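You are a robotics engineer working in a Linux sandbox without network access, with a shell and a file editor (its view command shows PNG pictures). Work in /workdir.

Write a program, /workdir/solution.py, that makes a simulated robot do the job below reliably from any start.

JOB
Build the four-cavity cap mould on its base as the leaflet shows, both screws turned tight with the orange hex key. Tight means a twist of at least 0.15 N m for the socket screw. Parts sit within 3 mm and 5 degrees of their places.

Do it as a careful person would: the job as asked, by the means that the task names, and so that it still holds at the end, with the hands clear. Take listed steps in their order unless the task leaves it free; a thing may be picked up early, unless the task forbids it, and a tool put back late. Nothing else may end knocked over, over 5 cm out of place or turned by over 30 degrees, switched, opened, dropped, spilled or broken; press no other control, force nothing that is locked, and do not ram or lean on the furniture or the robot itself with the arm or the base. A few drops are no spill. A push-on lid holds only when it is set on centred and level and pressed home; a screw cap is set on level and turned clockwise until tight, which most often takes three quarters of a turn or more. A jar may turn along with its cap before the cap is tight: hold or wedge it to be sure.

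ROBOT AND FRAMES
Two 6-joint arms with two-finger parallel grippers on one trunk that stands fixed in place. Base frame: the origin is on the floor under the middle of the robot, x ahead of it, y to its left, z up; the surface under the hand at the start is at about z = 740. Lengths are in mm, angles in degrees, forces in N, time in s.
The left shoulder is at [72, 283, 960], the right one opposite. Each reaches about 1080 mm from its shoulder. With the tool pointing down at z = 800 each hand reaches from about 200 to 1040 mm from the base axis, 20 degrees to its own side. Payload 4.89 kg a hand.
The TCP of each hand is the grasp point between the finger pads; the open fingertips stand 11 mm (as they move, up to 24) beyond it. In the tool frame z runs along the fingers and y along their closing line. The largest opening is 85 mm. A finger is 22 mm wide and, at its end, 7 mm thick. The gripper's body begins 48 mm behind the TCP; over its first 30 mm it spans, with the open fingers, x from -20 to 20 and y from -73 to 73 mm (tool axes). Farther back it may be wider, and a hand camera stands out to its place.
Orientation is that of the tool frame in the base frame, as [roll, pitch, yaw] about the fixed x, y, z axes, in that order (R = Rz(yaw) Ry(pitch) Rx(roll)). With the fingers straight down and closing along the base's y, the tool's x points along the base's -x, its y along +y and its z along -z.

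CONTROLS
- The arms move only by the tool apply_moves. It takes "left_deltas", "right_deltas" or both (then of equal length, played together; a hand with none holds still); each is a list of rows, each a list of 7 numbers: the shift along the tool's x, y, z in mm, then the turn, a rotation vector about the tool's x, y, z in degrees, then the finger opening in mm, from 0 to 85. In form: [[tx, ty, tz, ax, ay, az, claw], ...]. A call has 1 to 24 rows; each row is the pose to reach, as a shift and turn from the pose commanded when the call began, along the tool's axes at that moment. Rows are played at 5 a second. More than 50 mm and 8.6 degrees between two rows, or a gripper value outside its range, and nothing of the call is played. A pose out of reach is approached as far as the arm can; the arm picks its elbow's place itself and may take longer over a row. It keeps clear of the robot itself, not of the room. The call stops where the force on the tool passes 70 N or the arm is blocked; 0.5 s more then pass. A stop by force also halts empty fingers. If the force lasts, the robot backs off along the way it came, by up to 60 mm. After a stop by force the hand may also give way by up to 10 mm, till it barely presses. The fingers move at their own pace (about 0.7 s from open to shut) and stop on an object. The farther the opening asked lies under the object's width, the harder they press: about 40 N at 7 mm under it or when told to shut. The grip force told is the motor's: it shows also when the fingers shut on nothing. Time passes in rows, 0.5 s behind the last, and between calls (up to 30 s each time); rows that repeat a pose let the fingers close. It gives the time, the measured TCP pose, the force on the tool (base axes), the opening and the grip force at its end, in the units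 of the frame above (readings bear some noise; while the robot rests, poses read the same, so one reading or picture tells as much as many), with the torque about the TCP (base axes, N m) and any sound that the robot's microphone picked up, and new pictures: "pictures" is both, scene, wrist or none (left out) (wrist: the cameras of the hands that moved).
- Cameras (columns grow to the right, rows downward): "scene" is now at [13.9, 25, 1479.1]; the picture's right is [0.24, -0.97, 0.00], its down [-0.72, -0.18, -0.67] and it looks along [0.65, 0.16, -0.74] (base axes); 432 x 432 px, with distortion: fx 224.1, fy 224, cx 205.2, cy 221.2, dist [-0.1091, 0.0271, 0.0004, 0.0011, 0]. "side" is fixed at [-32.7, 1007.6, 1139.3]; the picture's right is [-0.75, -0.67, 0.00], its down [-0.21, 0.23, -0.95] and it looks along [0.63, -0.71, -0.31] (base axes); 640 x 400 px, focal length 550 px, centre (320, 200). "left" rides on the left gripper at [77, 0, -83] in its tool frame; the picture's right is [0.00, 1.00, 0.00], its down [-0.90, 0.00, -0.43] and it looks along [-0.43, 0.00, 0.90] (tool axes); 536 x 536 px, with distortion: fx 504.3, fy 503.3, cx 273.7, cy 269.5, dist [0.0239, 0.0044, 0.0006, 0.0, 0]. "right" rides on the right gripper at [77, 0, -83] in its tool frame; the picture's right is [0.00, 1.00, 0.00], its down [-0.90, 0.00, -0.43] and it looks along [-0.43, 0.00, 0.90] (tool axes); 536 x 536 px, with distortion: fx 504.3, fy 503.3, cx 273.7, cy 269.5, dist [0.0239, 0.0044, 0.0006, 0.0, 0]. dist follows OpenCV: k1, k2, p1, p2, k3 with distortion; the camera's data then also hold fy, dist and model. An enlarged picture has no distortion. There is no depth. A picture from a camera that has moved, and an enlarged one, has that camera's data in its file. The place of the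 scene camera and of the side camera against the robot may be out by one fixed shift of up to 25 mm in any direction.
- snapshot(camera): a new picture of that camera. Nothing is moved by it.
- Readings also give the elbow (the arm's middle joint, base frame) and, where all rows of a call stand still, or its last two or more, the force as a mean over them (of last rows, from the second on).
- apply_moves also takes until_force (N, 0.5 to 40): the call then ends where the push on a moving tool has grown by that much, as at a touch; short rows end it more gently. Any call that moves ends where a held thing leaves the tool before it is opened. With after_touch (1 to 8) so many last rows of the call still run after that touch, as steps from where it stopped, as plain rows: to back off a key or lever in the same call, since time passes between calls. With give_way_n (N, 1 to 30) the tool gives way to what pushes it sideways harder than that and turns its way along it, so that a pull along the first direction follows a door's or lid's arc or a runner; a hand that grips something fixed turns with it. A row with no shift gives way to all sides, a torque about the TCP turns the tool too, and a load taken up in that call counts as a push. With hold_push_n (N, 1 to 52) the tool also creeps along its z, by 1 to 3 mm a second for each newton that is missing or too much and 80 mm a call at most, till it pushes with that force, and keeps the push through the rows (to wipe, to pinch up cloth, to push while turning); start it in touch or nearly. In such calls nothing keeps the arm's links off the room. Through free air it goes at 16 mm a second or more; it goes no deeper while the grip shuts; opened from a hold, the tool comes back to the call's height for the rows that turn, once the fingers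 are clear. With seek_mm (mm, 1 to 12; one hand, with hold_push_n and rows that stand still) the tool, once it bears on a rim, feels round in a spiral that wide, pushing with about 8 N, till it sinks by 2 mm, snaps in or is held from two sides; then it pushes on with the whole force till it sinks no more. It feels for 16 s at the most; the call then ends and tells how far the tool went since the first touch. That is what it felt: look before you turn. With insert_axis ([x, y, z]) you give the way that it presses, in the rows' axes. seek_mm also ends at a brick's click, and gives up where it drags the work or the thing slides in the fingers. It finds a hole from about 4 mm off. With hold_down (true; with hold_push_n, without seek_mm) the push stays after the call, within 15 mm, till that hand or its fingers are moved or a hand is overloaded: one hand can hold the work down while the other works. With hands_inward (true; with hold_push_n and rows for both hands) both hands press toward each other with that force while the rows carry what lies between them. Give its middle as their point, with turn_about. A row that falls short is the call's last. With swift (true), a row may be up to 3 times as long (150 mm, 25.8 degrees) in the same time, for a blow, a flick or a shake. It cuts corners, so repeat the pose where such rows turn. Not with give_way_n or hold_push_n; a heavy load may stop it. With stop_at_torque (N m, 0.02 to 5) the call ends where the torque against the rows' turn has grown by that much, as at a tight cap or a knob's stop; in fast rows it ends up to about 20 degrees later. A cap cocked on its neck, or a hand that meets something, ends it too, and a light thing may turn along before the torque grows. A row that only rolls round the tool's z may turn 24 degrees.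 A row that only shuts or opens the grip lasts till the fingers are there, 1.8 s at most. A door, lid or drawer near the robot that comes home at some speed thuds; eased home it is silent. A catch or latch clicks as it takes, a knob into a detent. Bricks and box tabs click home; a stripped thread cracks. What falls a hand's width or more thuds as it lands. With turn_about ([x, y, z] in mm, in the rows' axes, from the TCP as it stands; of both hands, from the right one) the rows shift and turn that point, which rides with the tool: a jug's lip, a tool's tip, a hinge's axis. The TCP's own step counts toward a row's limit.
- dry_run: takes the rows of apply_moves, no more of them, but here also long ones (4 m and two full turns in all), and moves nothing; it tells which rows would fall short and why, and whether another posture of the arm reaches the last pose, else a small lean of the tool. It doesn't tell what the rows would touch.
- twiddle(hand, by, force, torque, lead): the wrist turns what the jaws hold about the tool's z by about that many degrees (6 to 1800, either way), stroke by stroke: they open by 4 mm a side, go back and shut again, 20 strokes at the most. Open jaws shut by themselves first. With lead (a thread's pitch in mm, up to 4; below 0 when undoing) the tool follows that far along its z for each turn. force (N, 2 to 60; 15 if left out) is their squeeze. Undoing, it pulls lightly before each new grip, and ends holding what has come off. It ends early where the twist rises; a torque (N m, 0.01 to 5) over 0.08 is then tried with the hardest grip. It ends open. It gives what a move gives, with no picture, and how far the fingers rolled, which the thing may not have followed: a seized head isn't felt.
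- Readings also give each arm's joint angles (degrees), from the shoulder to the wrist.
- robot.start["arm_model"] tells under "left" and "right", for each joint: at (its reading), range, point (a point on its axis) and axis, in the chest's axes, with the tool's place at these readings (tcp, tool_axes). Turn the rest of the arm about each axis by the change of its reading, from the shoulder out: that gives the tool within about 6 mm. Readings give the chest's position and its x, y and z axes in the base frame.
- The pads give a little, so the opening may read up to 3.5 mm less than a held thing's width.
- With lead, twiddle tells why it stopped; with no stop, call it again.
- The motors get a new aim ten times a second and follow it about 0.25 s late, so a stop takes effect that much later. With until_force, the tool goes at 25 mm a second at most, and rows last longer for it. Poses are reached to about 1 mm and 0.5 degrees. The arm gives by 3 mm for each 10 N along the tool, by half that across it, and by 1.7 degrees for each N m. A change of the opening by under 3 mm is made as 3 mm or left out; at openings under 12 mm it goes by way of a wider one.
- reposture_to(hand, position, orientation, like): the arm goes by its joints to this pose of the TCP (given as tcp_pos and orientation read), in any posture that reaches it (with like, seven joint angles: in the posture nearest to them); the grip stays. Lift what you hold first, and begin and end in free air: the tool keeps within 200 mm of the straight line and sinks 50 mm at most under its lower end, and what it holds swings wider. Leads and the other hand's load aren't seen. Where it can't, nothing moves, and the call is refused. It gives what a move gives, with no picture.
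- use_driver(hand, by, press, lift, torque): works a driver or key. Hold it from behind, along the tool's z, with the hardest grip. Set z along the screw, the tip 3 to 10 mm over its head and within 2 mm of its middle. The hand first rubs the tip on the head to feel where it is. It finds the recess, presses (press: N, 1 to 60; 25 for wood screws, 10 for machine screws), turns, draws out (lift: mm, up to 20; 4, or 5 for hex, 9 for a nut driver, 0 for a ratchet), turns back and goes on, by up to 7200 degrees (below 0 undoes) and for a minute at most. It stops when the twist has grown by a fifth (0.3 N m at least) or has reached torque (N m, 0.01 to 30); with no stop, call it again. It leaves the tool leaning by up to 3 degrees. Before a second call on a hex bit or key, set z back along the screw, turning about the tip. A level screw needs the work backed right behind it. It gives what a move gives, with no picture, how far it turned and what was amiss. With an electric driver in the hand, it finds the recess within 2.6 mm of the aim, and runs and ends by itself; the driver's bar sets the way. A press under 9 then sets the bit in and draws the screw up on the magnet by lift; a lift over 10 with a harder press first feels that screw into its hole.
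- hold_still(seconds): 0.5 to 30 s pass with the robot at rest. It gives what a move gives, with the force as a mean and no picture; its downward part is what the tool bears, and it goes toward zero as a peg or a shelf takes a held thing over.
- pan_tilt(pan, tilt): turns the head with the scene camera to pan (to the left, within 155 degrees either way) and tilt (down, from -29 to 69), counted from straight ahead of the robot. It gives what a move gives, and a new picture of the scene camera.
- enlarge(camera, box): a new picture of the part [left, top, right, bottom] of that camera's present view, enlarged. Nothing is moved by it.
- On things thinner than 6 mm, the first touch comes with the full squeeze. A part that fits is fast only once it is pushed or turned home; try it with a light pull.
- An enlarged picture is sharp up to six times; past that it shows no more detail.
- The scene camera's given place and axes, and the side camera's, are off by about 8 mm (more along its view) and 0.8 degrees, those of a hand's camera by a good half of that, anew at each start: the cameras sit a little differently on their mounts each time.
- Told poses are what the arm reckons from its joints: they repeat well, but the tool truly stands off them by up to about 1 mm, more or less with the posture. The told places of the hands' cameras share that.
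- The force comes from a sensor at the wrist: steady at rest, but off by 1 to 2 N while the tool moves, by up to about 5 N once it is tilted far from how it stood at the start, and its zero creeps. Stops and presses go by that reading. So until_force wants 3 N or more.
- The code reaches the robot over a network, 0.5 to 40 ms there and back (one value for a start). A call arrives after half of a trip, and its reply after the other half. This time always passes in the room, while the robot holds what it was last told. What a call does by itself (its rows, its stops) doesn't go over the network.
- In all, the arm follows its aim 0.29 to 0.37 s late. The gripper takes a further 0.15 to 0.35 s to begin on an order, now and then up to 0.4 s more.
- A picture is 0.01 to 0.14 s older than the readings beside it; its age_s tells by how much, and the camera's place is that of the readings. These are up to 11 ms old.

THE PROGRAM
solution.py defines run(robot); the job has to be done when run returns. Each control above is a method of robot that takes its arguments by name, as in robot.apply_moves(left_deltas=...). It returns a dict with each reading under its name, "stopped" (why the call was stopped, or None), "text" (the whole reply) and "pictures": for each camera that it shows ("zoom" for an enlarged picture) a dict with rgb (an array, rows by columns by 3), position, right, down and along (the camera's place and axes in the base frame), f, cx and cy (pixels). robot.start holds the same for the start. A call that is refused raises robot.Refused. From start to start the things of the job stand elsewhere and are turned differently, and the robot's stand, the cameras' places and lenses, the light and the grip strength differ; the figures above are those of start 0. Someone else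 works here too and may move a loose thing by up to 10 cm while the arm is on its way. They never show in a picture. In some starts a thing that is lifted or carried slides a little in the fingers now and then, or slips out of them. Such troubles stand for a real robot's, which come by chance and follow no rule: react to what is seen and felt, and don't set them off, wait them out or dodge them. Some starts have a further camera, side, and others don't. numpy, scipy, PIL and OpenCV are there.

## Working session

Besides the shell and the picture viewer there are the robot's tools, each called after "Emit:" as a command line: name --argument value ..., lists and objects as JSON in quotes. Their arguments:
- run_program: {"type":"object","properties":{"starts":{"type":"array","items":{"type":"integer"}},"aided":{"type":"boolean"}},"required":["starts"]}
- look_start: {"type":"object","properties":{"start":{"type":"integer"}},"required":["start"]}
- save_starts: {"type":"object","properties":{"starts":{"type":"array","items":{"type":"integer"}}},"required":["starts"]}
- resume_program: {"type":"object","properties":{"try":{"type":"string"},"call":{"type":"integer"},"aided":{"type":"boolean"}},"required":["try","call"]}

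Start 0 reads:
time: 0.0
left_tcp_pos: [639.9, 336.0, 986.2]
left_orientation: [180.0, 0.0, -180.0]
left_force: [0.0, 0.0, 0.0]
left_wrist_torque: [0.0, 0.0, 0.0]
left_grip_width: 85.0
left_gripper_force: 0.0
left_joint angles: [-5.0, 14.4, 0.0, 97.1, 111.5, 90.0, -5.0]
left_elbow: [165.9, 421.7, 1372.1]
right_tcp_pos: [612.3, -184.3, 1089.5]
right_orientation: [-180.0, 0.0, -180.0]
right_force: [0.0, 0.0, 0.0]
right_wrist_torque: [0.0, 0.0, 0.0]
right_grip_width: 85.0
right_gripper_force: 0.0
right_joint angles: [10.2, 13.0, 0.0, 83.2, 96.3, 90.0, 10.2]
right_elbow: [153.1, -396.0, 1374.0]
chest position: [-0.0, 0.0, 959.9]
chest axes: [[1.0, 0.0, 0.0], [0.0, 1.0, 0.0], [0.0, 0.0, 1.0]]
head pan, tilt: [14.1, 47.7]
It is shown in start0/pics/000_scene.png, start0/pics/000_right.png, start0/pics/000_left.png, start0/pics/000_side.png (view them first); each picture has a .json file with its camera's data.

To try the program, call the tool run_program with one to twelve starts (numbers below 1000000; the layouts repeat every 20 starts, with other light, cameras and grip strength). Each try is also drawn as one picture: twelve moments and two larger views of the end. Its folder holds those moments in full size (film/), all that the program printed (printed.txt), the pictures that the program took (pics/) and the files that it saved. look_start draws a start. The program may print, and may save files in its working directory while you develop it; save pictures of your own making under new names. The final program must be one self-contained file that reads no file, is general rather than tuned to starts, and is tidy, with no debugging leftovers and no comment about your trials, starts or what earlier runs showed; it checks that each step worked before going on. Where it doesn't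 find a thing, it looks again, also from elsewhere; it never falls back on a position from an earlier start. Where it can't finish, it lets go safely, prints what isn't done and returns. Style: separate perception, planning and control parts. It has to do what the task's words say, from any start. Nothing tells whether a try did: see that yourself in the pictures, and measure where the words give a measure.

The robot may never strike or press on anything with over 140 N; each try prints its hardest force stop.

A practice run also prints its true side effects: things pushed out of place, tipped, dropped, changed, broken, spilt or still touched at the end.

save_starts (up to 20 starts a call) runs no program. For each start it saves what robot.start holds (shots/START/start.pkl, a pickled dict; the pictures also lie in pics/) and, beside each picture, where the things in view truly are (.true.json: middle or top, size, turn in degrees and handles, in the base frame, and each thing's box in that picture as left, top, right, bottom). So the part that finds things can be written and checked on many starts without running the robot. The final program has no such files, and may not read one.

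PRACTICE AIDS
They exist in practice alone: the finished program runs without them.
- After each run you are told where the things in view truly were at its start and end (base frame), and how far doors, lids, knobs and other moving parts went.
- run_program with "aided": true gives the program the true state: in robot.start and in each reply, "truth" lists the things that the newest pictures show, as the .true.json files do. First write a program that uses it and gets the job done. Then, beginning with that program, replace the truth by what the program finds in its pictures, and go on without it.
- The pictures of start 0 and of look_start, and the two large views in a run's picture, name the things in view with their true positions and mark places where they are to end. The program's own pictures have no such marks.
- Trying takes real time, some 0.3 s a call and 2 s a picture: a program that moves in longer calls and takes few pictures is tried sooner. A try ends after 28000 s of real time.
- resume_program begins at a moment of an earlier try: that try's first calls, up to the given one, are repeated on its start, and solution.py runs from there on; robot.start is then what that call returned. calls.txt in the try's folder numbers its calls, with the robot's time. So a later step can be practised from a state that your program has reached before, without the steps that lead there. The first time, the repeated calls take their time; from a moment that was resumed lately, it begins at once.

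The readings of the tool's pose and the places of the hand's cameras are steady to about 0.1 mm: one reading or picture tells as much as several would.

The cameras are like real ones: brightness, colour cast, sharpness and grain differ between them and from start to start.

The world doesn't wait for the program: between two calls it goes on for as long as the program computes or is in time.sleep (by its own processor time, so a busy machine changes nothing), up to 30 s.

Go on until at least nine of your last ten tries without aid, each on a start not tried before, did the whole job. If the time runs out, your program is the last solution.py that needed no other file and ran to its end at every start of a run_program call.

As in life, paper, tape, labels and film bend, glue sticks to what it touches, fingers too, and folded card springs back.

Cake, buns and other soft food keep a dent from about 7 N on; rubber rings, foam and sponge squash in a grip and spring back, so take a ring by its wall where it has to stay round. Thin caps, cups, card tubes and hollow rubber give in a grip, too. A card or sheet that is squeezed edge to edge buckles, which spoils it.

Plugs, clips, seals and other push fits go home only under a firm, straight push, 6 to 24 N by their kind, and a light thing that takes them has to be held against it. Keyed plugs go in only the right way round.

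```bash
cd /workdir && ls -laR . | head -60 && cat start0/pics/*.json
```

```text
.:
total 16
drwxr-xr-x  4 agent agent 4096 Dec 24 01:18 .
drwxr-xr-x 22 root  root  4096 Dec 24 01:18 ..
drwxr-xr-x  2 agent agent 4096 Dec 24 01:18 pics
drwxr-xr-x  3 agent agent 4096 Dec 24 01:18 start0

./pics:
total 8
drwxr-xr-x 2 agent agent 4096 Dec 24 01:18 .
drwxr-xr-x 4 agent agent 4096 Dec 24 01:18 ..

./start0:
total 12
drwxr-xr-x 3 agent agent 4096 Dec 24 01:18 .
drwxr-xr-x 4 agent agent 4096 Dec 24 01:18 ..
drwxr-xr-x 2 agent agent 4096 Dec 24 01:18 pics

./start0/pics:
total 1272
drwxr-xr-x 2 agent agent   4096 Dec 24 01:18 .
drwxr-xr-x 3 agent agent   4096 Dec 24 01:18 ..
-rw-r--r-- 1 agent agent    268 Jan  1  1970 000_left.json
-rw-r--r-- 1 agent agent 338231 Jan  1  1970 000_left.png
-rw-r--r-- 1 agent agent    268 Jan  1  1970 000_right.json
-rw-r--r-- 1 agent agent 277988 Jan  1  1970 000_right.png
-rw-r--r-- 1 agent agent    271 Jan  1  1970 000_scene.json
-rw-r--r-- 1 agent agent 293795 Jan  1  1970 000_scene.png
-rw-r--r-- 1 agent agent    197 Jan  1  1970 000_side.json
-rw-r--r-- 1 agent agent 363274 Jan  1  1970 000_side.png
{"position": [563.2, 335.6, 1069.3], "right": [-0.0001, 1.0, 0.0005], "down": [0.9017, -0.0001, 0.4325], "along": [0.4325, 0.0004, -0.9017], "f": 504.3, "cx": 273.7, "cy": 269.5, "fy": 503.3, "dist": [0.0239, 0.0044, 0.0006, 0.0, 0], "model": "radial", "age_s": 0.039}{"position": [536.0, -183.6, 1171.6], "right": [0.0009, 1.0, 0.0006], "down": [0.9017, -0.0011, 0.4323], "along": [0.4323, 0.0002, -0.9017], "f": 504.3, "cx": 273.7, "cy": 269.5, "fy": 503.3, "dist": [0.0239, 0.0044, 0.0006, 0.0, 0], "model": "radial", "age_s": 0.027}{"position": [13.9, 25.0, 1479.1], "right": [0.2434, -0.9699, 0.0], "down": [-0.7169, -0.1799, -0.6736], "along": [0.6533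, 0.164, -0.7391], "f": 224.1, "cx": 205.2, "cy": 221.2, "fy": 224.0, "dist": [-0.1091, 0.0271, 0.0004, 0.0011, 0], "model": "radial", "age_s": 0.041}{"position": [-32.7, 1007.6, 1139.3], "right": [-0.7458, -0.6662, 0.0], "down": [-0.2085, 0.2334, -0.9498], "along": [0.6327, -0.7083, -0.313], "f": 549.5, "cx": 320.0, "cy": 200.0, "age_s": 0.129}
```

View /workdir/start0/pics/000_scene.png

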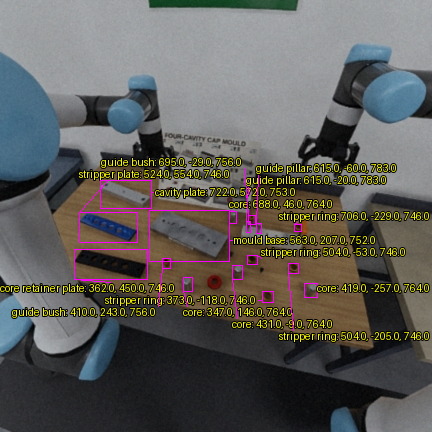

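View /workdir/start0/pics/000_right.png

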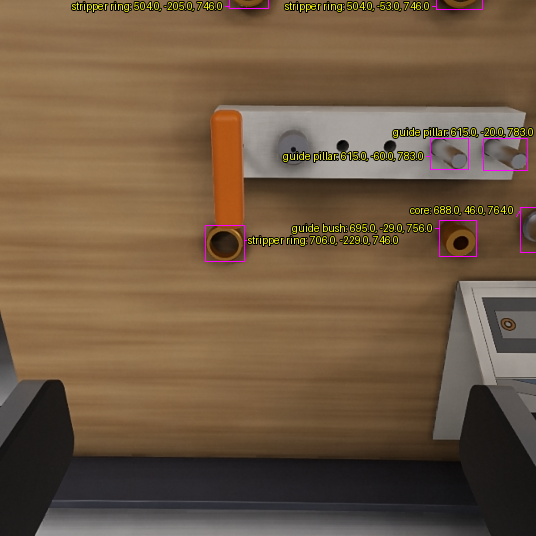

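View /workdir/start0/pics/000_left.png

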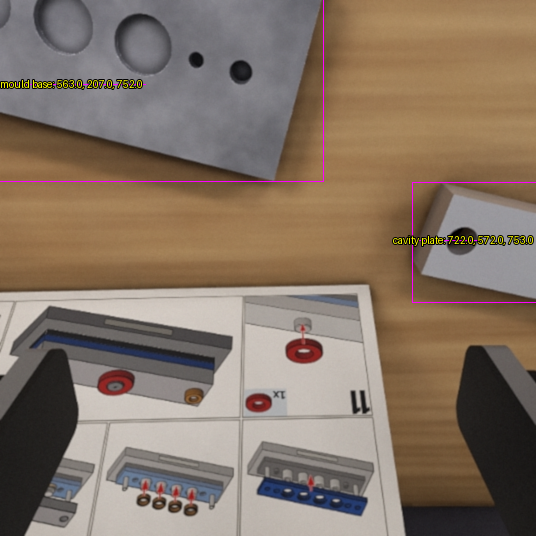

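View /workdir/start0/pics/000_side.png

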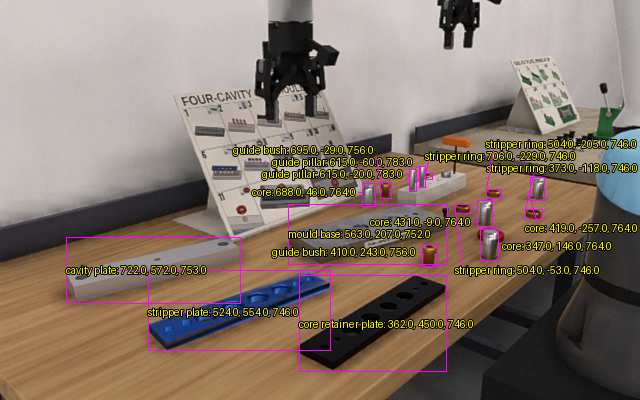

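Emit:
save_starts --starts '[0,1,2,3,4,5,6,7,8,9,10,11,12,13,14,15,16,17,18,19]'

```text
shots/0: start.pkl, pics/000_scene.true.json, pics/000_right.true.json, pics/000_left.true.json, pics/000_side.true.json
shots/1: start.pkl, pics/000_scene.true.json, pics/000_right.true.json, pics/000_left.true.json, pics/000_side.true.json
shots/2: start.pkl, pics/000_scene.true.json, pics/000_right.true.json, pics/000_left.true.json, pics/000_side.true.json
shots/3: start.pkl, pics/000_scene.true.json, pics/000_right.true.json, pics/000_left.true.json, pics/000_side.true.json
shots/4: start.pkl, pics/000_scene.true.json, pics/000_right.true.json, pics/000_left.true.json, pics/000_side.true.json
shots/5: start.pkl, pics/000_scene.true.json, pics/000_right.true.json, pics/000_left.true.json, pics/000_side.true.json
shots/6: start.pkl, pics/000_scene.true.json, pics/000_right.true.json, pics/000_left.true.json, pics/000_side.true.json
shots/7: start.pkl, pics/000_scene.true.json, pics/000_right.true.json, pics/000_left.true.json, pics/000_side.true.json
shots/8: start.pkl, pics/000_scene.true.json, pics/000_right.true.json, pics/000_left.true.json, pics/000_side.true.json
shots/9: start.pkl, pics/000_scene.true.json, pics/000_right.true.json, pics/000_left.true.json, pics/000_side.true.json
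shots/10: start.pkl, pics/000_scene.true.json, pics/000_right.true.json, pics/000_left.true.json, pics/000_side.true.json
shots/11: start.pkl, pics/000_scene.true.json, pics/000_right.true.json, pics/000_left.true.json, pics/000_side.true.json
shots/12: start.pkl, pics/000_scene.true.json, pics/000_right.true.json, pics/000_left.true.json, pics/000_side.true.json
shots/13: start.pkl, pics/000_scene.true.json, pics/000_right.true.json, pics/000_left.true.json, pics/000_side.true.json
shots/14: start.pkl, pics/000_scene.true.json, pics/000_right.true.json, pics/000_left.true.json, pics/000_side.true.json
shots/15: start.pkl, pics/000_scene.true.json, pics/000_right.true.json, pics/000_left.true.json, pics/000_side.true.json
shots/16: start.pkl, pics/000_scene.true.json, pics/000_right.true.json, pics/000_left.true.json, pics/000_side.true.json
shots/17: start.pkl, pics/000_scene.true.json, pics/000_right.true.json, pics/000_left.true.json, pics/000_side.true.json
shots/18: start.pkl, pics/000_scene.true.json, pics/000_right.true.json, pics/000_left.true.json, pics/000_side.true.json
shots/19: start.pkl, pics/000_scene.true.json, pics/000_right.true.json, pics/000_left.true.json, pics/000_side.true.json
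```

```bash
cd /workdir && nproc && free -g && python3 -c "import cv2, scipy, numpy, sys; print(cv2.__version__, scipy.__version__, numpy.__version__, sys.version)"; pip list 2>/dev/null
```

```text
2
               total        used        free      shared  buff/cache   available
Mem:               3           0           3           0           0           3
Swap:              0           0           0
4.12.0 1.16.1 2.3.5 3.13.15 (main, Aug  5 2026, 12:25:43) [GCC 15.3.0]
```

```bash
cd /workdir && ls shots/0/pics; cat shots/0/pics/000_scene.true.json; echo; cat shots/0/pics/000_right.true.json; python3 -c "
import pickle
d=pickle.load(open('shots/0/start.pkl','rb'))
for k,v in d.items():
    if k=='pictures':
        for c,p in v.items(): print(c,{a:(b if a!='rgb' else b.shape) for a,b in p.items()})
    else: print(k,':',v)
"
```

```text
000_left.json
000_left.png
000_left.true.json
000_right.json
000_right.png
000_right.true.json
000_scene.json
000_scene.png
000_scene.true.json
000_side.json
000_side.png
000_side.true.json
{"time_s": 0.0, "things": [{"name": "mould base", "centre": [563.0, 207.0, 752.0], "size": [300.0, 110.0, 25.0], "yaw": -105.0, "tilt": 0, "foot_top_z": [740.0, 765.0], "box": [149, 210, 229, 261]}, {"name": "core retainer plate", "centre": [362.0, 450.0, 746.0], "size": [268.0, 56.0, 12.0], "yaw": -89.0, "tilt": 0, "foot_top_z": [740.0, 752.0], "box": [74, 249, 147, 279]}, {"name": "stripper plate", "centre": [524.0, 554.0, 746.0], "size": [268.0, 56.0, 12.0], "yaw": -99.0, "tilt": 0, "foot_top_z": [740.0, 752.0], "box": [79, 212, 137, 242]}, {"name": "cavity plate", "centre": [722.0, 572.0, 753.0], "size": [268.0, 56.0, 26.0], "yaw": 76.0, "tilt": 0, "foot_top_z": [740.0, 766.0], "box": [100, 180, 151, 208]}, {"name": "core", "centre": [688.0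, 46.0, 764.0], "size": [30.0, 30.0, 48.0], "yaw": 9.0, "tilt": 0, "foot_top_z": [740.0, 788.0], "box": [229, 211, 236, 223]}, {"name": "stripper ring", "centre": [373.0, -118.0, 746.0], "size": [33.0, 33.0, 12.0], "yaw": 98.0, "tilt": 0, "foot_top_z": [740.0, 752.0], "box": [262, 291, 273, 302]}, {"name": "core", "centre": [347.0, 146.0, 764.0], "size": [30.0, 30.0, 48.0], "yaw": -172.0, "tilt": 0, "foot_top_z": [740.0, 788.0], "box": [183, 277, 192, 291]}, {"name": "stripper ring", "centre": [706.0, -229.0, 746.0], "size": [33.0, 33.0, 12.0], "yaw": -107.0, "tilt": 0, "foot_top_z": [740.0, 752.0], "box": [294, 224, 301, 231]}, {"name": "core", "centre": [431.0, -9.0, 764.0], "size": [30.0, 30.0, 48.0], "yaw": 103.0, "tilt": 0, "foot_top_z": [740.0, 788.0], "box": [232, 265, 242, 279]}, {"name": "stripper ring", "centre": [504.0, -53.0, 746.0], "size": [33.0, 33.0, 12.0], "yaw": -118.0, "tilt": 0, "foot_top_z": [740.0, 752.0], "box": [247, 255, 257, 264]}, {"name": "core", "centre": [419.0, -257.0, 764.0], "size": [30.0, 30.0, 48.0], "yaw": 45.0, "tilt": 0, "foot_top_z": [740.0, 788.0], "box": [304, 283, 317, 297]}, {"name": "stripper ring", "centre": [504.0, -205.0, 746.0], "size": [33.0, 33.0, 12.0], "yaw": -47.0, "tilt": 0, "foot_top_z": [740.0, 752.0], "box": [288, 263, 298, 273]}, {"name": "guide pillar", "centre": [615.0, -20.0, 783.0], "size": [12.0, 12.0, 77.0], "yaw": -90.0, "tilt": 0, "foot_top_z": [745.0, 822.0], "box": [246, 221, 250, 232]}, {"name": "guide bush", "centre": [410.0, 243.0, 756.0], "size": [24.0, 25.0, 32.0], "yaw": 140.0, "tilt": 0, "foot_top_z": [740.0, 772.0], "box": [162, 258, 170, 268]}, {"name": "guide pillar", "centre": [615.0, -60.0, 783.0], "size": [12.0, 12.0, 77.0], "yaw": -90.0, "tilt": 0, "foot_top_z": [745.0, 822.0], "box": [256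, 223, 261, 233]}, {"name": "guide bush", "centre": [695.0, -29.0, 756.0], "size": [24.0, 25.0, 32.0], "yaw": 23.0, "tilt": 0, "foot_top_z": [740.0, 772.0], "box": [248, 215, 255, 224]}]}
{"time_s": 0.0, "things": [{"name": "mould base", "centre": [563.0, 207.0, 752.0], "size": [300.0, 110.0, 25.0], "yaw": -105.0, "tilt": 0, "foot_top_z": [740.0, 765.0]}, {"name": "core retainer plate", "centre": [362.0, 450.0, 746.0], "size": [268.0, 56.0, 12.0], "yaw": -89.0, "tilt": 0, "foot_top_z": [740.0, 752.0]}, {"name": "stripper plate", "centre": [524.0, 554.0, 746.0], "size": [268.0, 56.0, 12.0], "yaw": -99.0, "tilt": 0, "foot_top_z": [740.0, 752.0]}, {"name": "cavity plate", "centre": [722.0, 572.0, 753.0], "size": [268.0, 56.0, 26.0], "yaw": 76.0, "tilt": 0, "foot_top_z": [740.0, 766.0]}, {"name": "core", "centre": [688.0, 46.0, 764.0], "size": [30.0, 30.0, 48.0], "yaw": 9.0, "tilt": 0, "foot_top_z": [740.0, 788.0], "box": [520, 207, 550, 252]}, {"name": "stripper ring", "centre": [373.0, -118.0, 746.0], "size": [33.0, 33.0, 12.0], "yaw": 98.0, "tilt": 0, "foot_top_z": [740.0, 752.0]}, {"name": "core", "centre": [347.0, 146.0, 764.0], "size": [30.0, 30.0, 48.0], "yaw": -172.0, "tilt": 0, "foot_top_z": [740.0, 788.0]}, {"name": "stripper ring", "centre": [706.0, -229.0, 746.0], "size": [33.0, 33.0, 12.0], "yaw": -107.0, "tilt": 0, "foot_top_z": [740.0, 752.0], "box": [205, 225, 244, 261]}, {"name": "core", "centre": [431.0, -9.0, 764.0], "size": [30.0, 30.0, 48.0], "yaw": 103.0, "tilt": 0, "foot_top_z": [740.0, 788.0]}, {"name": "stripper ring", "centre": [504.0, -53.0, 746.0], "size": [33.0, 33.0, 12.0], "yaw": -118.0, "tilt": 0, "foot_top_z": [740.0, 752.0], "box": [436, -7, 482, 9]}, {"name": "core", "centre": [419.0, -257.0, 764.0], "size": [30.0, 30.0, 48.0], "yaw": 45.0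, "tilt": 0, "foot_top_z": [740.0, 788.0]}, {"name": "stripper ring", "centre": [504.0, -205.0, 746.0], "size": [33.0, 33.0, 12.0], "yaw": -47.0, "tilt": 0, "foot_top_z": [740.0, 752.0], "box": [229, -6, 268, 8]}, {"name": "guide pillar", "centre": [615.0, -20.0, 783.0], "size": [12.0, 12.0, 77.0], "yaw": -90.0, "tilt": 0, "foot_top_z": [745.0, 822.0], "box": [483, 138, 527, 170]}, {"name": "guide bush", "centre": [410.0, 243.0, 756.0], "size": [24.0, 25.0, 32.0], "yaw": 140.0, "tilt": 0, "foot_top_z": [740.0, 772.0]}, {"name": "guide pillar", "centre": [615.0, -60.0, 783.0], "size": [12.0, 12.0, 77.0], "yaw": -90.0, "tilt": 0, "foot_top_z": [745.0, 822.0], "box": [430, 138, 468, 169]}, {"name": "guide bush", "centre": [695.0, -29.0, 756.0], "size": [24.0, 25.0, 32.0], "yaw": 23.0, "tilt": 0, "foot_top_z": [740.0, 772.0], "box": [439, 220, 476, 256]}]}stopped : None
text : time: 0.0
left_tcp_pos: [639.9, 336.0, 986.2]
left_orientation: [180.0, 0.0, -180.0]
left_force: [0.0, 0.0, 0.0]
left_wrist_torque: [0.0, 0.0, 0.0]
left_grip_width: 85.0
left_gripper_force: 0.0
left_joint angles: [-5.0, 14.4, 0.0, 97.1, 111.5, 90.0, -5.0]
left_elbow: [165.9, 421.7, 1372.1]
right_tcp_pos: [612.3, -184.3, 1089.5]
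right_orientation: [-180.0, 0.0, -180.0]
right_force: [0.0, 0.0, 0.0]
right_wrist_torque: [0.0, 0.0, 0.0]
right_grip_width: 85.0
right_gripper_force: 0.0
right_joint angles: [10.2, 13.0, 0.0, 83.2, 96.3, 90.0, 10.2]
right_elbow: [153.1, -396.0, 1374.0]
chest position: [-0.0, 0.0, 959.9]
chest axes: [[1.0, 0.0, 0.0], [0.0, 1.0, 0.0], [0.0, 0.0, 1.0]]
head pan, tilt: [14.1, 47.7]
time : 0.0
left_tcp_pos : [639.9, 336.0, 986.2]
left_orientation : [180.0, 0.0, -180.0]
left_force : [0.0, 0.0, 0.0]
left_wrist_torque : [0.0, 0.0, 0.0]
left_grip_width : 85.0
left_gripper_force : 0.0
left_joint angles : [-5.0, 14.4, 0.0, 97.1, 111.5, 90.0, -5.0]
left_elbow : [165.9, 421.7, 1372.1]
right_tcp_pos : [612.3, -184.3, 1089.5]
right_orientation : [-180.0, 0.0, -180.0]
right_force : [0.0, 0.0, 0.0]
right_wrist_torque : [0.0, 0.0, 0.0]
right_grip_width : 85.0
right_gripper_force : 0.0
right_joint angles : [10.2, 13.0, 0.0, 83.2, 96.3, 90.0, 10.2]
right_elbow : [153.1, -396.0, 1374.0]
chest position : [-0.0, 0.0, 959.9]
chest axes : [[1.0, 0.0, 0.0], [0.0, 1.0, 0.0], [0.0, 0.0, 1.0]]
head pan, tilt : [14.1, 47.7]
scene {'position': array([  13.9,   25. , 1479.1]), 'right': array([ 0.2434, -0.9699,  0.    ]), 'down': array([-0.7169, -0.1799, -0.6736]), 'along': array([ 0.6533,  0.164 , -0.7391]), 'f': 224.1, 'cx': 205.2, 'cy': 221.2, 'fy': 224.0, 'dist': array([-0.1091,  0.0271,  0.0004,  0.0011,  0.    ]), 'model': 'radial', 'age_s': 0.041, 'rgb': (432, 432, 3)}
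right {'position': array([ 536. , -183.6, 1171.6]), 'right': array([9.e-04, 1.e+00, 6.e-04]), 'down': array([ 0.9017, -0.0011,  0.4323]), 'along': array([ 4.323e-01,  2.000e-04, -9.017e-01]), 'f': 504.3, 'cx': 273.7, 'cy': 269.5, 'fy': 503.3, 'dist': array([0.0239, 0.0044, 0.0006, 0.    , 0.    ]), 'model': 'radial', 'age_s': 0.027, 'rgb': (536, 536, 3)}
left {'position': array([ 563.2,  335.6, 1069.3]), 'right': array([-1.e-04,  1.e+00,  5.e-04]), 'down': array([ 9.017e-01, -1.000e-04,  4.325e-01]), 'along': array([ 4.325e-01,  4.000e-04, -9.017e-01]), 'f': 504.3, 'cx': 273.7, 'cy': 269.5, 'fy': 503.3, 'dist': array([0.0239, 0.0044, 0.0006, 0.    , 0.    ]), 'model': 'radial', 'age_s': 0.039, 'rgb': (536, 536, 3)}
side {'position': array([ -32.7, 1007.6, 1139.3]), 'right': array([-0.7458, -0.6662,  0.    ]), 'down': array([-0.2085,  0.2334, -0.9498]), 'along': array([ 0.6327, -0.7083, -0.313 ]), 'f': 549.5, 'cx': 320.0, 'cy': 200.0, 'age_s': 0.129, 'rgb': (400, 640, 3)}
arm_model : {'left': {'at': [-4.97, 14.37, 0.0, 97.11, 111.49, 90.0, -4.95], 'range': [[-170.0, 170.0], [-95.0, 112.0], [0.0, 0.0], [2.0, 164.0], [-66.0, 273.0], [-170.0, 170.0], [-175.0, 175.0]], 'point': [[60.0, 420.0, 0.0], [72.0, 282.5, 0.0], [72.0, 282.5, 0.0], [165.7, 422.2, 411.7], [529.1, 453.8, 268.2], [540.1, 327.3, 268.2], [639.7, 335.9, 168.2]], 'axis': [[0.0, 0.0, -1.0], [-0.0867, 0.9962, 0.0], [0.0, 0.0, 0.0], [-0.0867, 0.9962, 0.0], [0.0867, -0.9962, 0.0], [0.9962, 0.0867, 0.0003], [-0.0003, 0.0, 1.0]], 'slides': [False, False, False, False, False, False, False], 'tcp': [639.8, 335.9, 26.2], 'tool_axes': [[-1.0, -0.0003, -0.0003], [-0.0003, 1.0, 0.0], [0.0003, 0.0, -1.0]]}, 'right': {'at': [10.23, 13.0, 0.0, 83.24, 96.26, 90.01, 10.25], 'range': [[-170.0, 170.0], [-95.0, 112.0], [0.0, 0.0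], [2.0, 164.0], [-66.0, 273.0], [-170.0, 170.0], [-175.0, 175.0]], 'point': [[60.0, -420.0, 0.0], [35.5, -284.2, 0.0], [35.5, -284.2, 0.0], [152.9, -396.1, 414.1], [536.3, -326.9, 371.5], [513.8, -201.9, 371.5], [612.2, -184.1, 271.5]], 'axis': [[0.0, 0.0, 1.0], [-0.1777, 0.9841, 0.0], [0.0, 0.0, 0.0], [-0.1777, 0.9841, 0.0], [0.1777, -0.9841, 0.0], [-0.9841, -0.1777, -0.0004], [0.0004, 0.0, -1.0]], 'slides': [False, False, False, False, False, False, False], 'tcp': [612.3, -184.2, 129.5], 'tool_axes': [[-1.0, 0.0002, -0.0004], [0.0002, 1.0, 0.0], [0.0004, 0.0, -1.0]]}}
```

```bash
cd /workdir && mkdir -p tmp && python3 -c "
from PIL import Image
import numpy as np
for k in range(2):
    W=Image.new('RGB',(432*4,432*3))
    for i in range(10):
        W.paste(Image.open(f'shots/{i+10*k}/pics/000_scene.png'),(432*(i%4),432*(i//4)))
    W.save(f'tmp/scenes{k}.png')
"
python3 -c "
import json,pickle
for s in range(20):
    d=pickle.load(open(f'/workdir/shots/{s}/start.pkl','rb'))
    print(s,d['left_tcp_pos'],d['right_tcp_pos'],d['head pan, tilt'],d['chest position'],d['left_orientation'],d['right_orientation'])
    t=json.load(open(f'/workdir/shots/{s}/pics/000_scene.true.json'))['things']
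    print('   ',' | '.join(f\"{x['name'][:12]} {x['centre'][0]:.0f},{x['centre'][1]:.0f},{x['foot_top_z'][0]:.0f},{x['yaw']:.0f}\" for x in t if x['size'][0]>100 or 'pillar' in x['name']), len(t))
"
```

```text
0 [639.9, 336.0, 986.2] [612.3, -184.3, 1089.5] [14.1, 47.7] [-0.0, 0.0, 959.9] [180.0, 0.0, -180.0] [-180.0, 0.0, -180.0]
    mould base 563,207,740,-105 | core retaine 362,450,740,-89 | stripper pla 524,554,740,-99 | cavity plate 722,572,740,76 | guide pillar 615,-20,745,-90 | guide pillar 615,-60,745,-90 16
1 [544.7, 391.3, 1077.2] [536.8, -160.9, 1080.8] [23.5, 55.5] [-0.1, 0.0, 960.0] [180.0, 0.0, 180.0] [180.0, 0.0, -180.0]
    mould base 453,212,740,-90 | core retaine 269,523,740,97 | stripper pla 394,550,740,-88 | cavity plate 629,508,740,-165 | guide pillar 516,-31,745,-93 | guide pillar 514,-71,745,-93 16
2 [550.8, 104.4, 1034.4] [540.0, -352.9, 1070.5] [9.7, 68.8] [-0.0, 0.0, 960.1] [180.0, 0.0, -179.9] [180.0, 0.0, -180.0]
    mould base 381,87,740,-31 | core retaine 285,435,740,-94 | stripper pla 446,429,740,89 | cavity plate 576,420,740,-85 | guide pillar 526,-96,745,-94 | guide pillar 523,-136,745,-94 16
3 [521.0, 353.1, 990.0] [553.3, -88.6, 988.7] [22.9, 57.5] [0.0, -0.1, 959.9] [-180.0, 0.0, -180.0] [-180.0, 0.0, 180.0]
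    mould base 514,312,740,-91 | core retaine 302,552,740,79 | stripper pla 446,649,740,-89 | cavity plate 545,640,740,-100 | guide pillar 565,114,745,-86 | guide pillar 568,74,745,-86 16
4 [614.1, 315.8, 1019.1] [558.8, -223.3, 1066.4] [9.1, 58.0] [-0.1, 0.1, 960.0] [-180.0, -0.1, -180.0] [-180.0, 0.0, -180.0]
    mould base 510,128,740,-89 | core retaine 306,473,740,-93 | stripper pla 414,448,740,-84 | cavity plate 555,490,740,97 | guide pillar 497,-145,745,-86 | guide pillar 500,-185,745,-86 16
5 [700.7, 289.6, 1029.3] [660.0, -215.9, 985.1] [15.1, 54.4] [0.0, 0.1, 960.1] [-180.0, 0.0, 180.0] [180.0, 0.0, 180.0]
    mould base 465,249,740,-4 | core retaine 346,526,740,-91 | stripper pla 472,484,740,-101 | cavity plate 685,482,740,-18 | guide pillar 565,-70,745,-90 | guide pillar 565,-110,745,-90 16
6 [584.8, 404.8, 1054.6] [628.7, -126.8, 1013.9] [16.7, 56.9] [0.0, -0.1, 960.0] [179.9, 0.0, 180.0] [-180.0, -0.1, 180.0]
    mould base 511,185,740,-95 | core retaine 366,428,740,92 | stripper pla 471,546,740,-95 | cavity plate 597,504,740,-99 | guide pillar 636,-24,745,-81 | guide pillar 642,-63,745,-81 16
7 [674.8, 184.6, 997.9] [562.8, -275.9, 1031.1] [12.7, 58.0] [0.0, -0.2, 960.1] [-180.0, 0.0, 180.0] [180.0, 0.0, 180.0]
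    mould base 392,184,740,168 | core retaine 301,434,740,89 | stripper pla 474,522,740,-79 | cavity plate 607,444,740,-83 | guide pillar 565,-70,745,-90 | guide pillar 565,-110,745,-90 16
8 [499.7, 533.9, 1088.5] [560.5, 16.9, 1058.2] [32.7, 59.8] [0.1, 0.2, 960.0] [-180.0, 0.0, 180.0] [180.0, 0.1, -180.0]
    mould base 459,278,740,-89 | core retaine 253,723,740,-99 | stripper pla 395,613,740,-93 | cavity plate 566,677,740,60 | guide pillar 518,82,745,-96 | guide pillar 514,42,745,-96 16
9 [657.3, 198.5, 1006.1] [665.1, -372.8, 1018.9] [13.4, 60.7] [-0.2, -0.0, 960.0] [180.0, -0.1, 179.9] [-179.9, 0.0, -179.9]
    mould base 429,94,740,-90 | core retaine 255,412,740,-74 | stripper pla 391,417,740,-89 | cavity plate 554,360,740,-97 | guide pillar 497,-106,745,-66 | guide pillar 514,-143,745,-66 16
10 [622.9, 285.7, 1003.6] [597.4, -249.3, 1051.2] [18.1, 58.8] [0.0, -0.0, 960.0] [-180.0, -0.1, 180.0] [-180.0, 0.0, -180.0]
    mould base 489,202,740,119 | core retaine 270,485,740,-95 | stripper pla 393,559,740,-82 | cavity plate 590,604,740,135 | guide pillar 532,-12,745,-97 | guide pillar 527,-52,745,-97 16
11 [665.9, 412.6, 1006.3] [575.5, -144.9, 1038.1] [26.0, 57.1] [0.0, 0.0, 960.0] [-180.0, 0.0, -180.0] [180.0, 0.0, 180.0]
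    mould base 432,231,740,-90 | core retaine 293,360,740,88 | stripper pla 323,648,740,-91 | cavity plate 534,587,740,75 | guide pillar 532,55,745,-87 | guide pillar 535,15,745,-87 16
12 [542.3, 142.1, 1021.8] [641.6, -345.3, 1005.9] [13.8, 54.1] [0.0, 0.1, 959.9] [180.0, 0.0, -179.9] [179.9, 0.0, 179.9]
    mould base 343,121,740,34 | core retaine 268,528,740,-72 | stripper pla 398,423,740,-88 | cavity plate 539,506,740,-95 | guide pillar 515,-120,745,-90 | guide pillar 515,-160,745,-90 16
13 [591.1, 301.0, 1047.3] [555.4, -262.9, 1014.5] [12.3, 55.0] [0.1, -0.0, 960.1] [-180.0, 0.0, 180.0] [-180.0, 0.0, -180.0]
    mould base 587,210,740,-88 | core retaine 430,444,740,-106 | stripper pla 583,545,740,76 | cavity plate 723,456,740,-84 | guide pillar 676,-24,745,-94 | guide pillar 673,-64,745,-94 16
14 [653.3, 414.9, 1007.1] [622.7, -138.8, 1030.6] [12.5, 59.8] [0.0, -0.2, 960.0] [-180.0, 0.0, -180.0] [180.0, 0.1, -180.0]
    mould base 430,153,740,-84 | core retaine 271,373,740,-74 | stripper pla 466,483,740,-82 | cavity plate 570,419,740,-93 | guide pillar 508,-63,745,-88 | guide pillar 510,-103,745,-88 16
15 [661.3, 211.9, 1055.9] [532.8, -174.2, 1077.4] [15.2, 60.5] [-0.2, -0.0, 960.1] [-180.0, 0.0, -180.0] [180.0, 0.0, -180.0]
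    mould base 354,194,740,-16 | core retaine 270,503,740,-91 | stripper pla 402,493,740,-86 | cavity plate 517,507,740,-99 | guide pillar 523,-67,745,-95 | guide pillar 520,-107,745,-95 16
16 [591.3, 298.1, 1050.2] [615.6, -272.3, 1012.6] [15.4, 54.4] [-0.0, -0.1, 959.9] [-180.0, 0.0, -179.9] [180.0, 0.0, -180.0]
    mould base 530,200,740,-90 | core retaine 371,430,740,-72 | stripper pla 571,525,740,-94 | cavity plate 684,588,740,87 | guide pillar 663,-84,745,-124 | guide pillar 641,-118,745,-124 16
17 [509.7, 366.5, 1021.5] [556.4, -69.3, 1077.7] [19.2, 58.7] [0.0, 0.1, 960.0] [180.0, 0.1, -180.0] [180.0, 0.1, 180.0]
    mould base 550,332,740,2 | core retaine 376,570,740,-83 | stripper pla 497,568,740,-91 | cavity plate 712,599,740,-166 | guide pillar 620,35,745,-93 | guide pillar 618,-5,745,-93 16
18 [618.5, 451.5, 1000.7] [536.9, -162.0, 1063.4] [25.2, 58.0] [0.1, 0.1, 960.0] [180.0, 0.0, -179.9] [180.0, 0.0, 179.9]
    mould base 361,285,740,1 | core retaine 294,544,740,-94 | stripper pla 390,506,740,-90 | cavity plate 585,602,740,-16 | guide pillar 518,-5,745,-91 | guide pillar 517,-45,745,-91 16
19 [618.0, 306.4, 1039.2] [543.7, -137.6, 1034.3] [18.0, 54.8] [-0.1, 0.2, 960.0] [180.0, 0.0, -180.0] [-180.0, 0.0, -180.0]
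    mould base 566,296,740,-176 | core retaine 453,571,740,90 | stripper pla 552,548,740,-83 | cavity plate 755,538,740,42 | guide pillar 673,-3,745,-90 | guide pillar 673,-43,745,-90 16
```

View /workdir/tmp/scenes0.png

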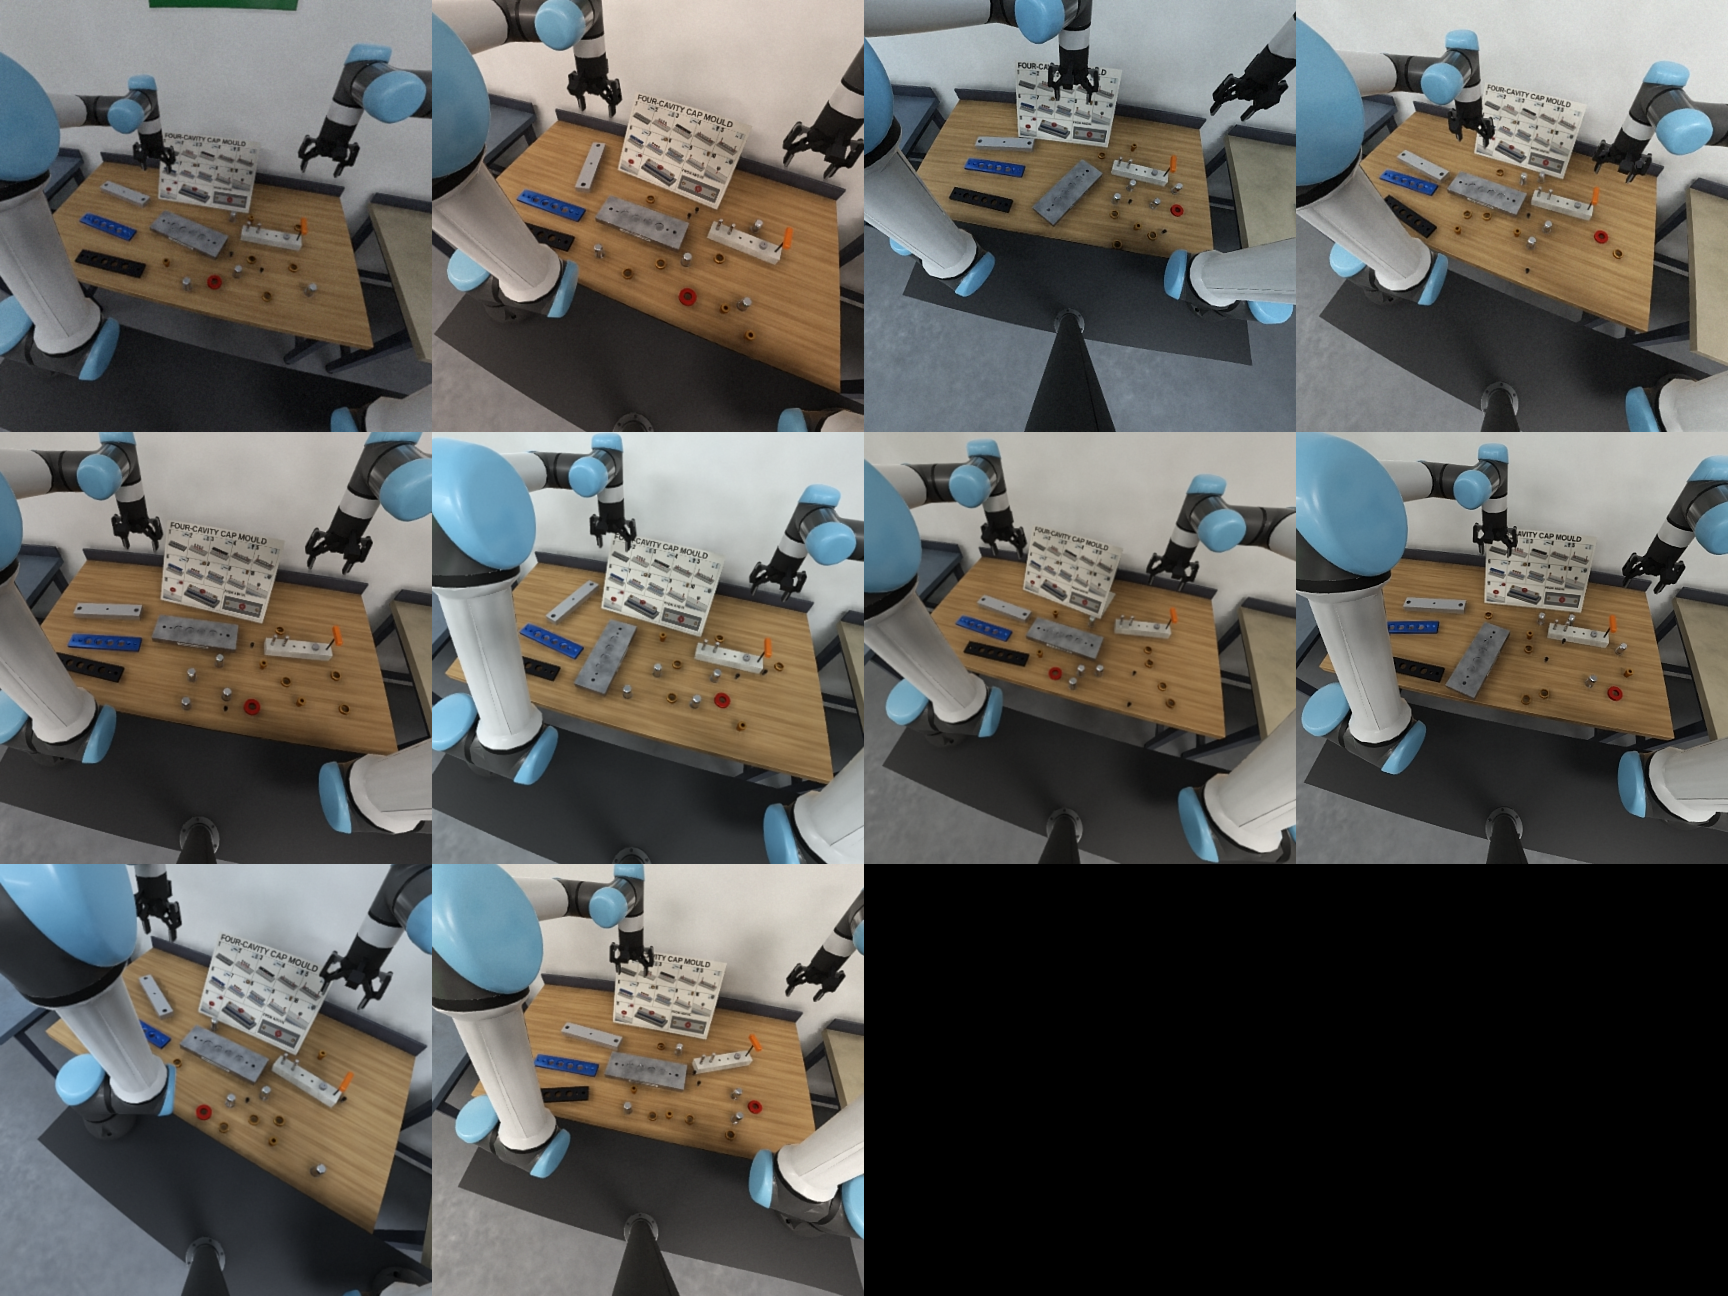

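```bash
cd /workdir && cat > solution.py <<'EOF'
import numpy as np
from PIL import Image
def run(robot):
    import os
    print(os.getcwd(), [m for m in dir(robot) if not m.startswith('_')])
    for i,box in enumerate([[180,85,330,235],[195,90,265,160],[255,105,325,175],[180,135,250,205],[240,145,310,215],[265,195,365,295],[160,170,260,270]]):
        r=robot.enlarge(camera='scene',box=box)
        p=r['pictures']['zoom']
        print({k:(v if k!='rgb' else v.shape) for k,v in p.items()})
        print(r['text'])
EOF
```

```text
(no output)
```

Emit:
run_program --starts '[1]'

```text
start 1: the program ran to its end; ended at 0 s after 7 calls; force stops 0; side effects: none; picture: runs/002_start1/film.png
truly, at the start (base frame, mm): mould base middle [453.0, 212.0, 752.0], turned -90.0 degrees; core retainer plate middle [269.0, 523.0, 746.0], turned 97.0 degrees; stripper plate middle [394.0, 550.0, 746.0], turned -88.0 degrees; cavity plate middle [629.0, 508.0, 753.0], turned -165.0 degrees; core middle [293.0, 287.0, 764.0], turned 48.0 degrees; stripper ring middle [566.0, 224.0, 746.0], turned -103.0 degrees; core middle [306.0, -164.0, 764.0], turned -10.0 degrees; stripper ring middle [267.0, 177.0, 746.0], turned 39.0 degrees; core middle [374.0, 29.0, 764.0], turned 84.0 degrees; stripper ring middle [337.0, 98.0, 746.0], turned -6.0 degrees; core middle [588.0, -155.0, 764.0], turned 157.0 degrees; stripper ring middle [428.0, -66.0, 746.0], turned -27.0 degrees; guide pillar middle [516.0, -31.0, 783.0], turned -93.0 degrees; guide bush middle [272.0, -116.0, 756.0], turned 71.0 degrees; guide pillar middle [514.0, -71.0, 783.0], turned -93.0 degrees; guide bush middle [227.0, -194.0, 756.0], turned 86.0 degrees
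truly, at the end (base frame, mm): mould base middle [453.0, 212.0, 752.0], turned -90.0 degrees; core retainer plate middle [269.0, 523.0, 746.0], turned 97.0 degrees; stripper plate middle [394.0, 550.0, 746.0], turned -88.0 degrees; cavity plate middle [629.0, 508.0, 753.0], turned -165.0 degrees; core middle [293.0, 287.0, 764.0], turned 48.0 degrees; stripper ring middle [566.0, 224.0, 746.0], turned -103.0 degrees; core middle [306.0, -164.0, 764.0], turned -10.0 degrees; stripper ring middle [267.0, 177.0, 746.0], turned 39.0 degrees; core middle [374.0, 29.0, 764.0], turned 84.0 degrees; stripper ring middle [337.0, 98.0, 746.0], turned -6.0 degrees; core middle [588.0, -155.0, 764.0], turned 157.0 degrees; stripper ring middle [428.0, -66.0, 746.0], turned -27.0 degrees; guide pillar middle [516.0, -31.0, 783.0], turned -93.0 degrees; guide bush middle [272.0, -116.0, 756.0], turned 71.0 degrees; guide pillar middle [514.0, -71.0, 783.0], turned -93.0 degrees; guide bush middle [227.0, -194.0, 756.0], turned 86.0 degrees
/workdir/runs/002_start1 ['Refused', 'start']
{'position': array([  -2. ,   36.5, 1465.7]), 'right': array([ 0.399, -0.917,  0.   ]), 'down': array([-0.7559, -0.3289, -0.5662]), 'along': array([ 0.5191,  0.2259, -0.8243]), 'f': 689.9, 'cx': 71.8, 'cy': 393.4, 'age_s': 0.038, 'rgb': (432, 432, 3)}
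2.73 times; it has an f, cx and cy of its own
{'position': array([  -2. ,   36.5, 1465.7]), 'right': array([ 0.399, -0.917,  0.   ]), 'down': array([-0.7559, -0.3289, -0.5662]), 'along': array([ 0.5191,  0.2259, -0.8243]), 'f': 1469.8, 'cx': 66.7, 'cy': 790.5, 'age_s': 0.022, 'rgb': (432, 432, 3)}
5.81 times; it has an f, cx and cy of its own
{'position': array([  -2. ,   36.5, 1465.7]), 'right': array([ 0.399, -0.917,  0.   ]), 'down': array([-0.7559, -0.3289, -0.5662]), 'along': array([ 0.5191,  0.2259, -0.8243]), 'f': 1453.2, 'cx': -288.6, 'cy': 699.8, 'age_s': 0.029, 'rgb': (432, 432, 3)}
5.75 times; it has an f, cx and cy of its own
{'position': array([  -2. ,   36.5, 1465.7]), 'right': array([ 0.399, -0.917,  0.   ]), 'down': array([-0.7559, -0.3289, -0.5662]), 'along': array([ 0.5191,  0.2259, -0.8243]), 'f': 1527.9, 'cx': 155.9, 'cy': 529.8, 'age_s': 0.035, 'rgb': (432, 432, 3)}
6.04 times; it has an f, cx and cy of its own
{'position': array([  -2. ,   36.5, 1465.7]), 'right': array([ 0.399, -0.917,  0.   ]), 'down': array([-0.7559, -0.3289, -0.5662]), 'along': array([ 0.5191,  0.2259, -0.8243]), 'f': 1500.2, 'cx': -206.9, 'cy': 467.1, 'age_s': 0.019, 'rgb': (432, 432, 3)}
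5.93 times; it has an f, cx and cy of its own
{'position': array([  -2. ,   36.5, 1465.7]), 'right': array([ 0.399, -0.917,  0.   ]), 'down': array([-0.7559, -0.3289, -0.5662]), 'along': array([ 0.5191,  0.2259, -0.8243]), 'f': 1014.6, 'cx': -241.6, 'cy': 115.2, 'age_s': 0.026, 'rgb': (432, 432, 3)}
4.01 times; it has an f, cx and cy of its own
{'position': array([  -2. ,   36.5, 1465.7]), 'right': array([ 0.399, -0.917,  0.   ]), 'down': array([-0.7559, -0.3289, -0.5662]), 'along': array([ 0.5191,  0.2259, -0.8243]), 'f': 1081.7, 'cx': 195.2, 'cy': 221.1, 'age_s': 0.043, 'rgb': (432, 432, 3)}
4.28 times; it has an f, cx and cy of its own
```

```bash
cd /workdir && ls -R runs/002_start1 | head -50; cat runs/002_start1/calls.txt; cat > mont.py <<'EOF'
import sys
from PIL import Image
def mont(files,out,cols=3,scale=1.0):
    ims=[Image.open(f).convert('RGB') for f in files]
    if scale!=1: ims=[i.resize((int(i.width*scale),int(i.height*scale)),Image.LANCZOS) for i in ims]
    w=max(i.width for i in ims);h=max(i.height for i in ims)
    rows=(len(ims)+cols-1)//cols
    W=Image.new('RGB',(w*cols,h*rows))
    for k,i in enumerate(ims): W.paste(i,(w*(k%cols),h*(k//cols)))
    W.save(out)
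if __name__=='__main__':
    mont(sys.argv[4:],sys.argv[1],int(sys.argv[2]),float(sys.argv[3]))
EOF
python3 mont.py tmp/a.png 2 2 $(ls runs/002_start1/pics/*zoom.png | sed -n 2,5p); python3 mont.py tmp/b.png 3 1.5 $(ls runs/002_start1/pics/*zoom.png | sed -n '1p;6,7p')
```

```text
runs/002_start1:
calls.txt
film
film.png
pics
printed.txt
solution.py

runs/002_start1/film:
00_0s.png
01_0s.png
02_0s.png
03_0s.png
04_0s.png
05_0s.png
06_0s.png
07_0s.png
08_0s.png
09_0s.png
10_0s.png
11_0s.png

runs/002_start1/pics:
000_left.json
000_left.png
000_right.json
000_right.png
000_scene.json
000_scene.png
000_side.json
000_side.png
001_zoom.json
001_zoom.png
002_zoom.json
002_zoom.png
003_zoom.json
003_zoom.png
004_zoom.json
004_zoom.png
005_zoom.json
005_zoom.png
006_zoom.json
006_zoom.png
007_zoom.json
007_zoom.png
1 0.1 s enlarge
2 0.1 s enlarge
3 0.1 s enlarge
4 0.2 s enlarge
5 0.2 s enlarge
6 0.3 s enlarge
7 0.3 s enlarge
```

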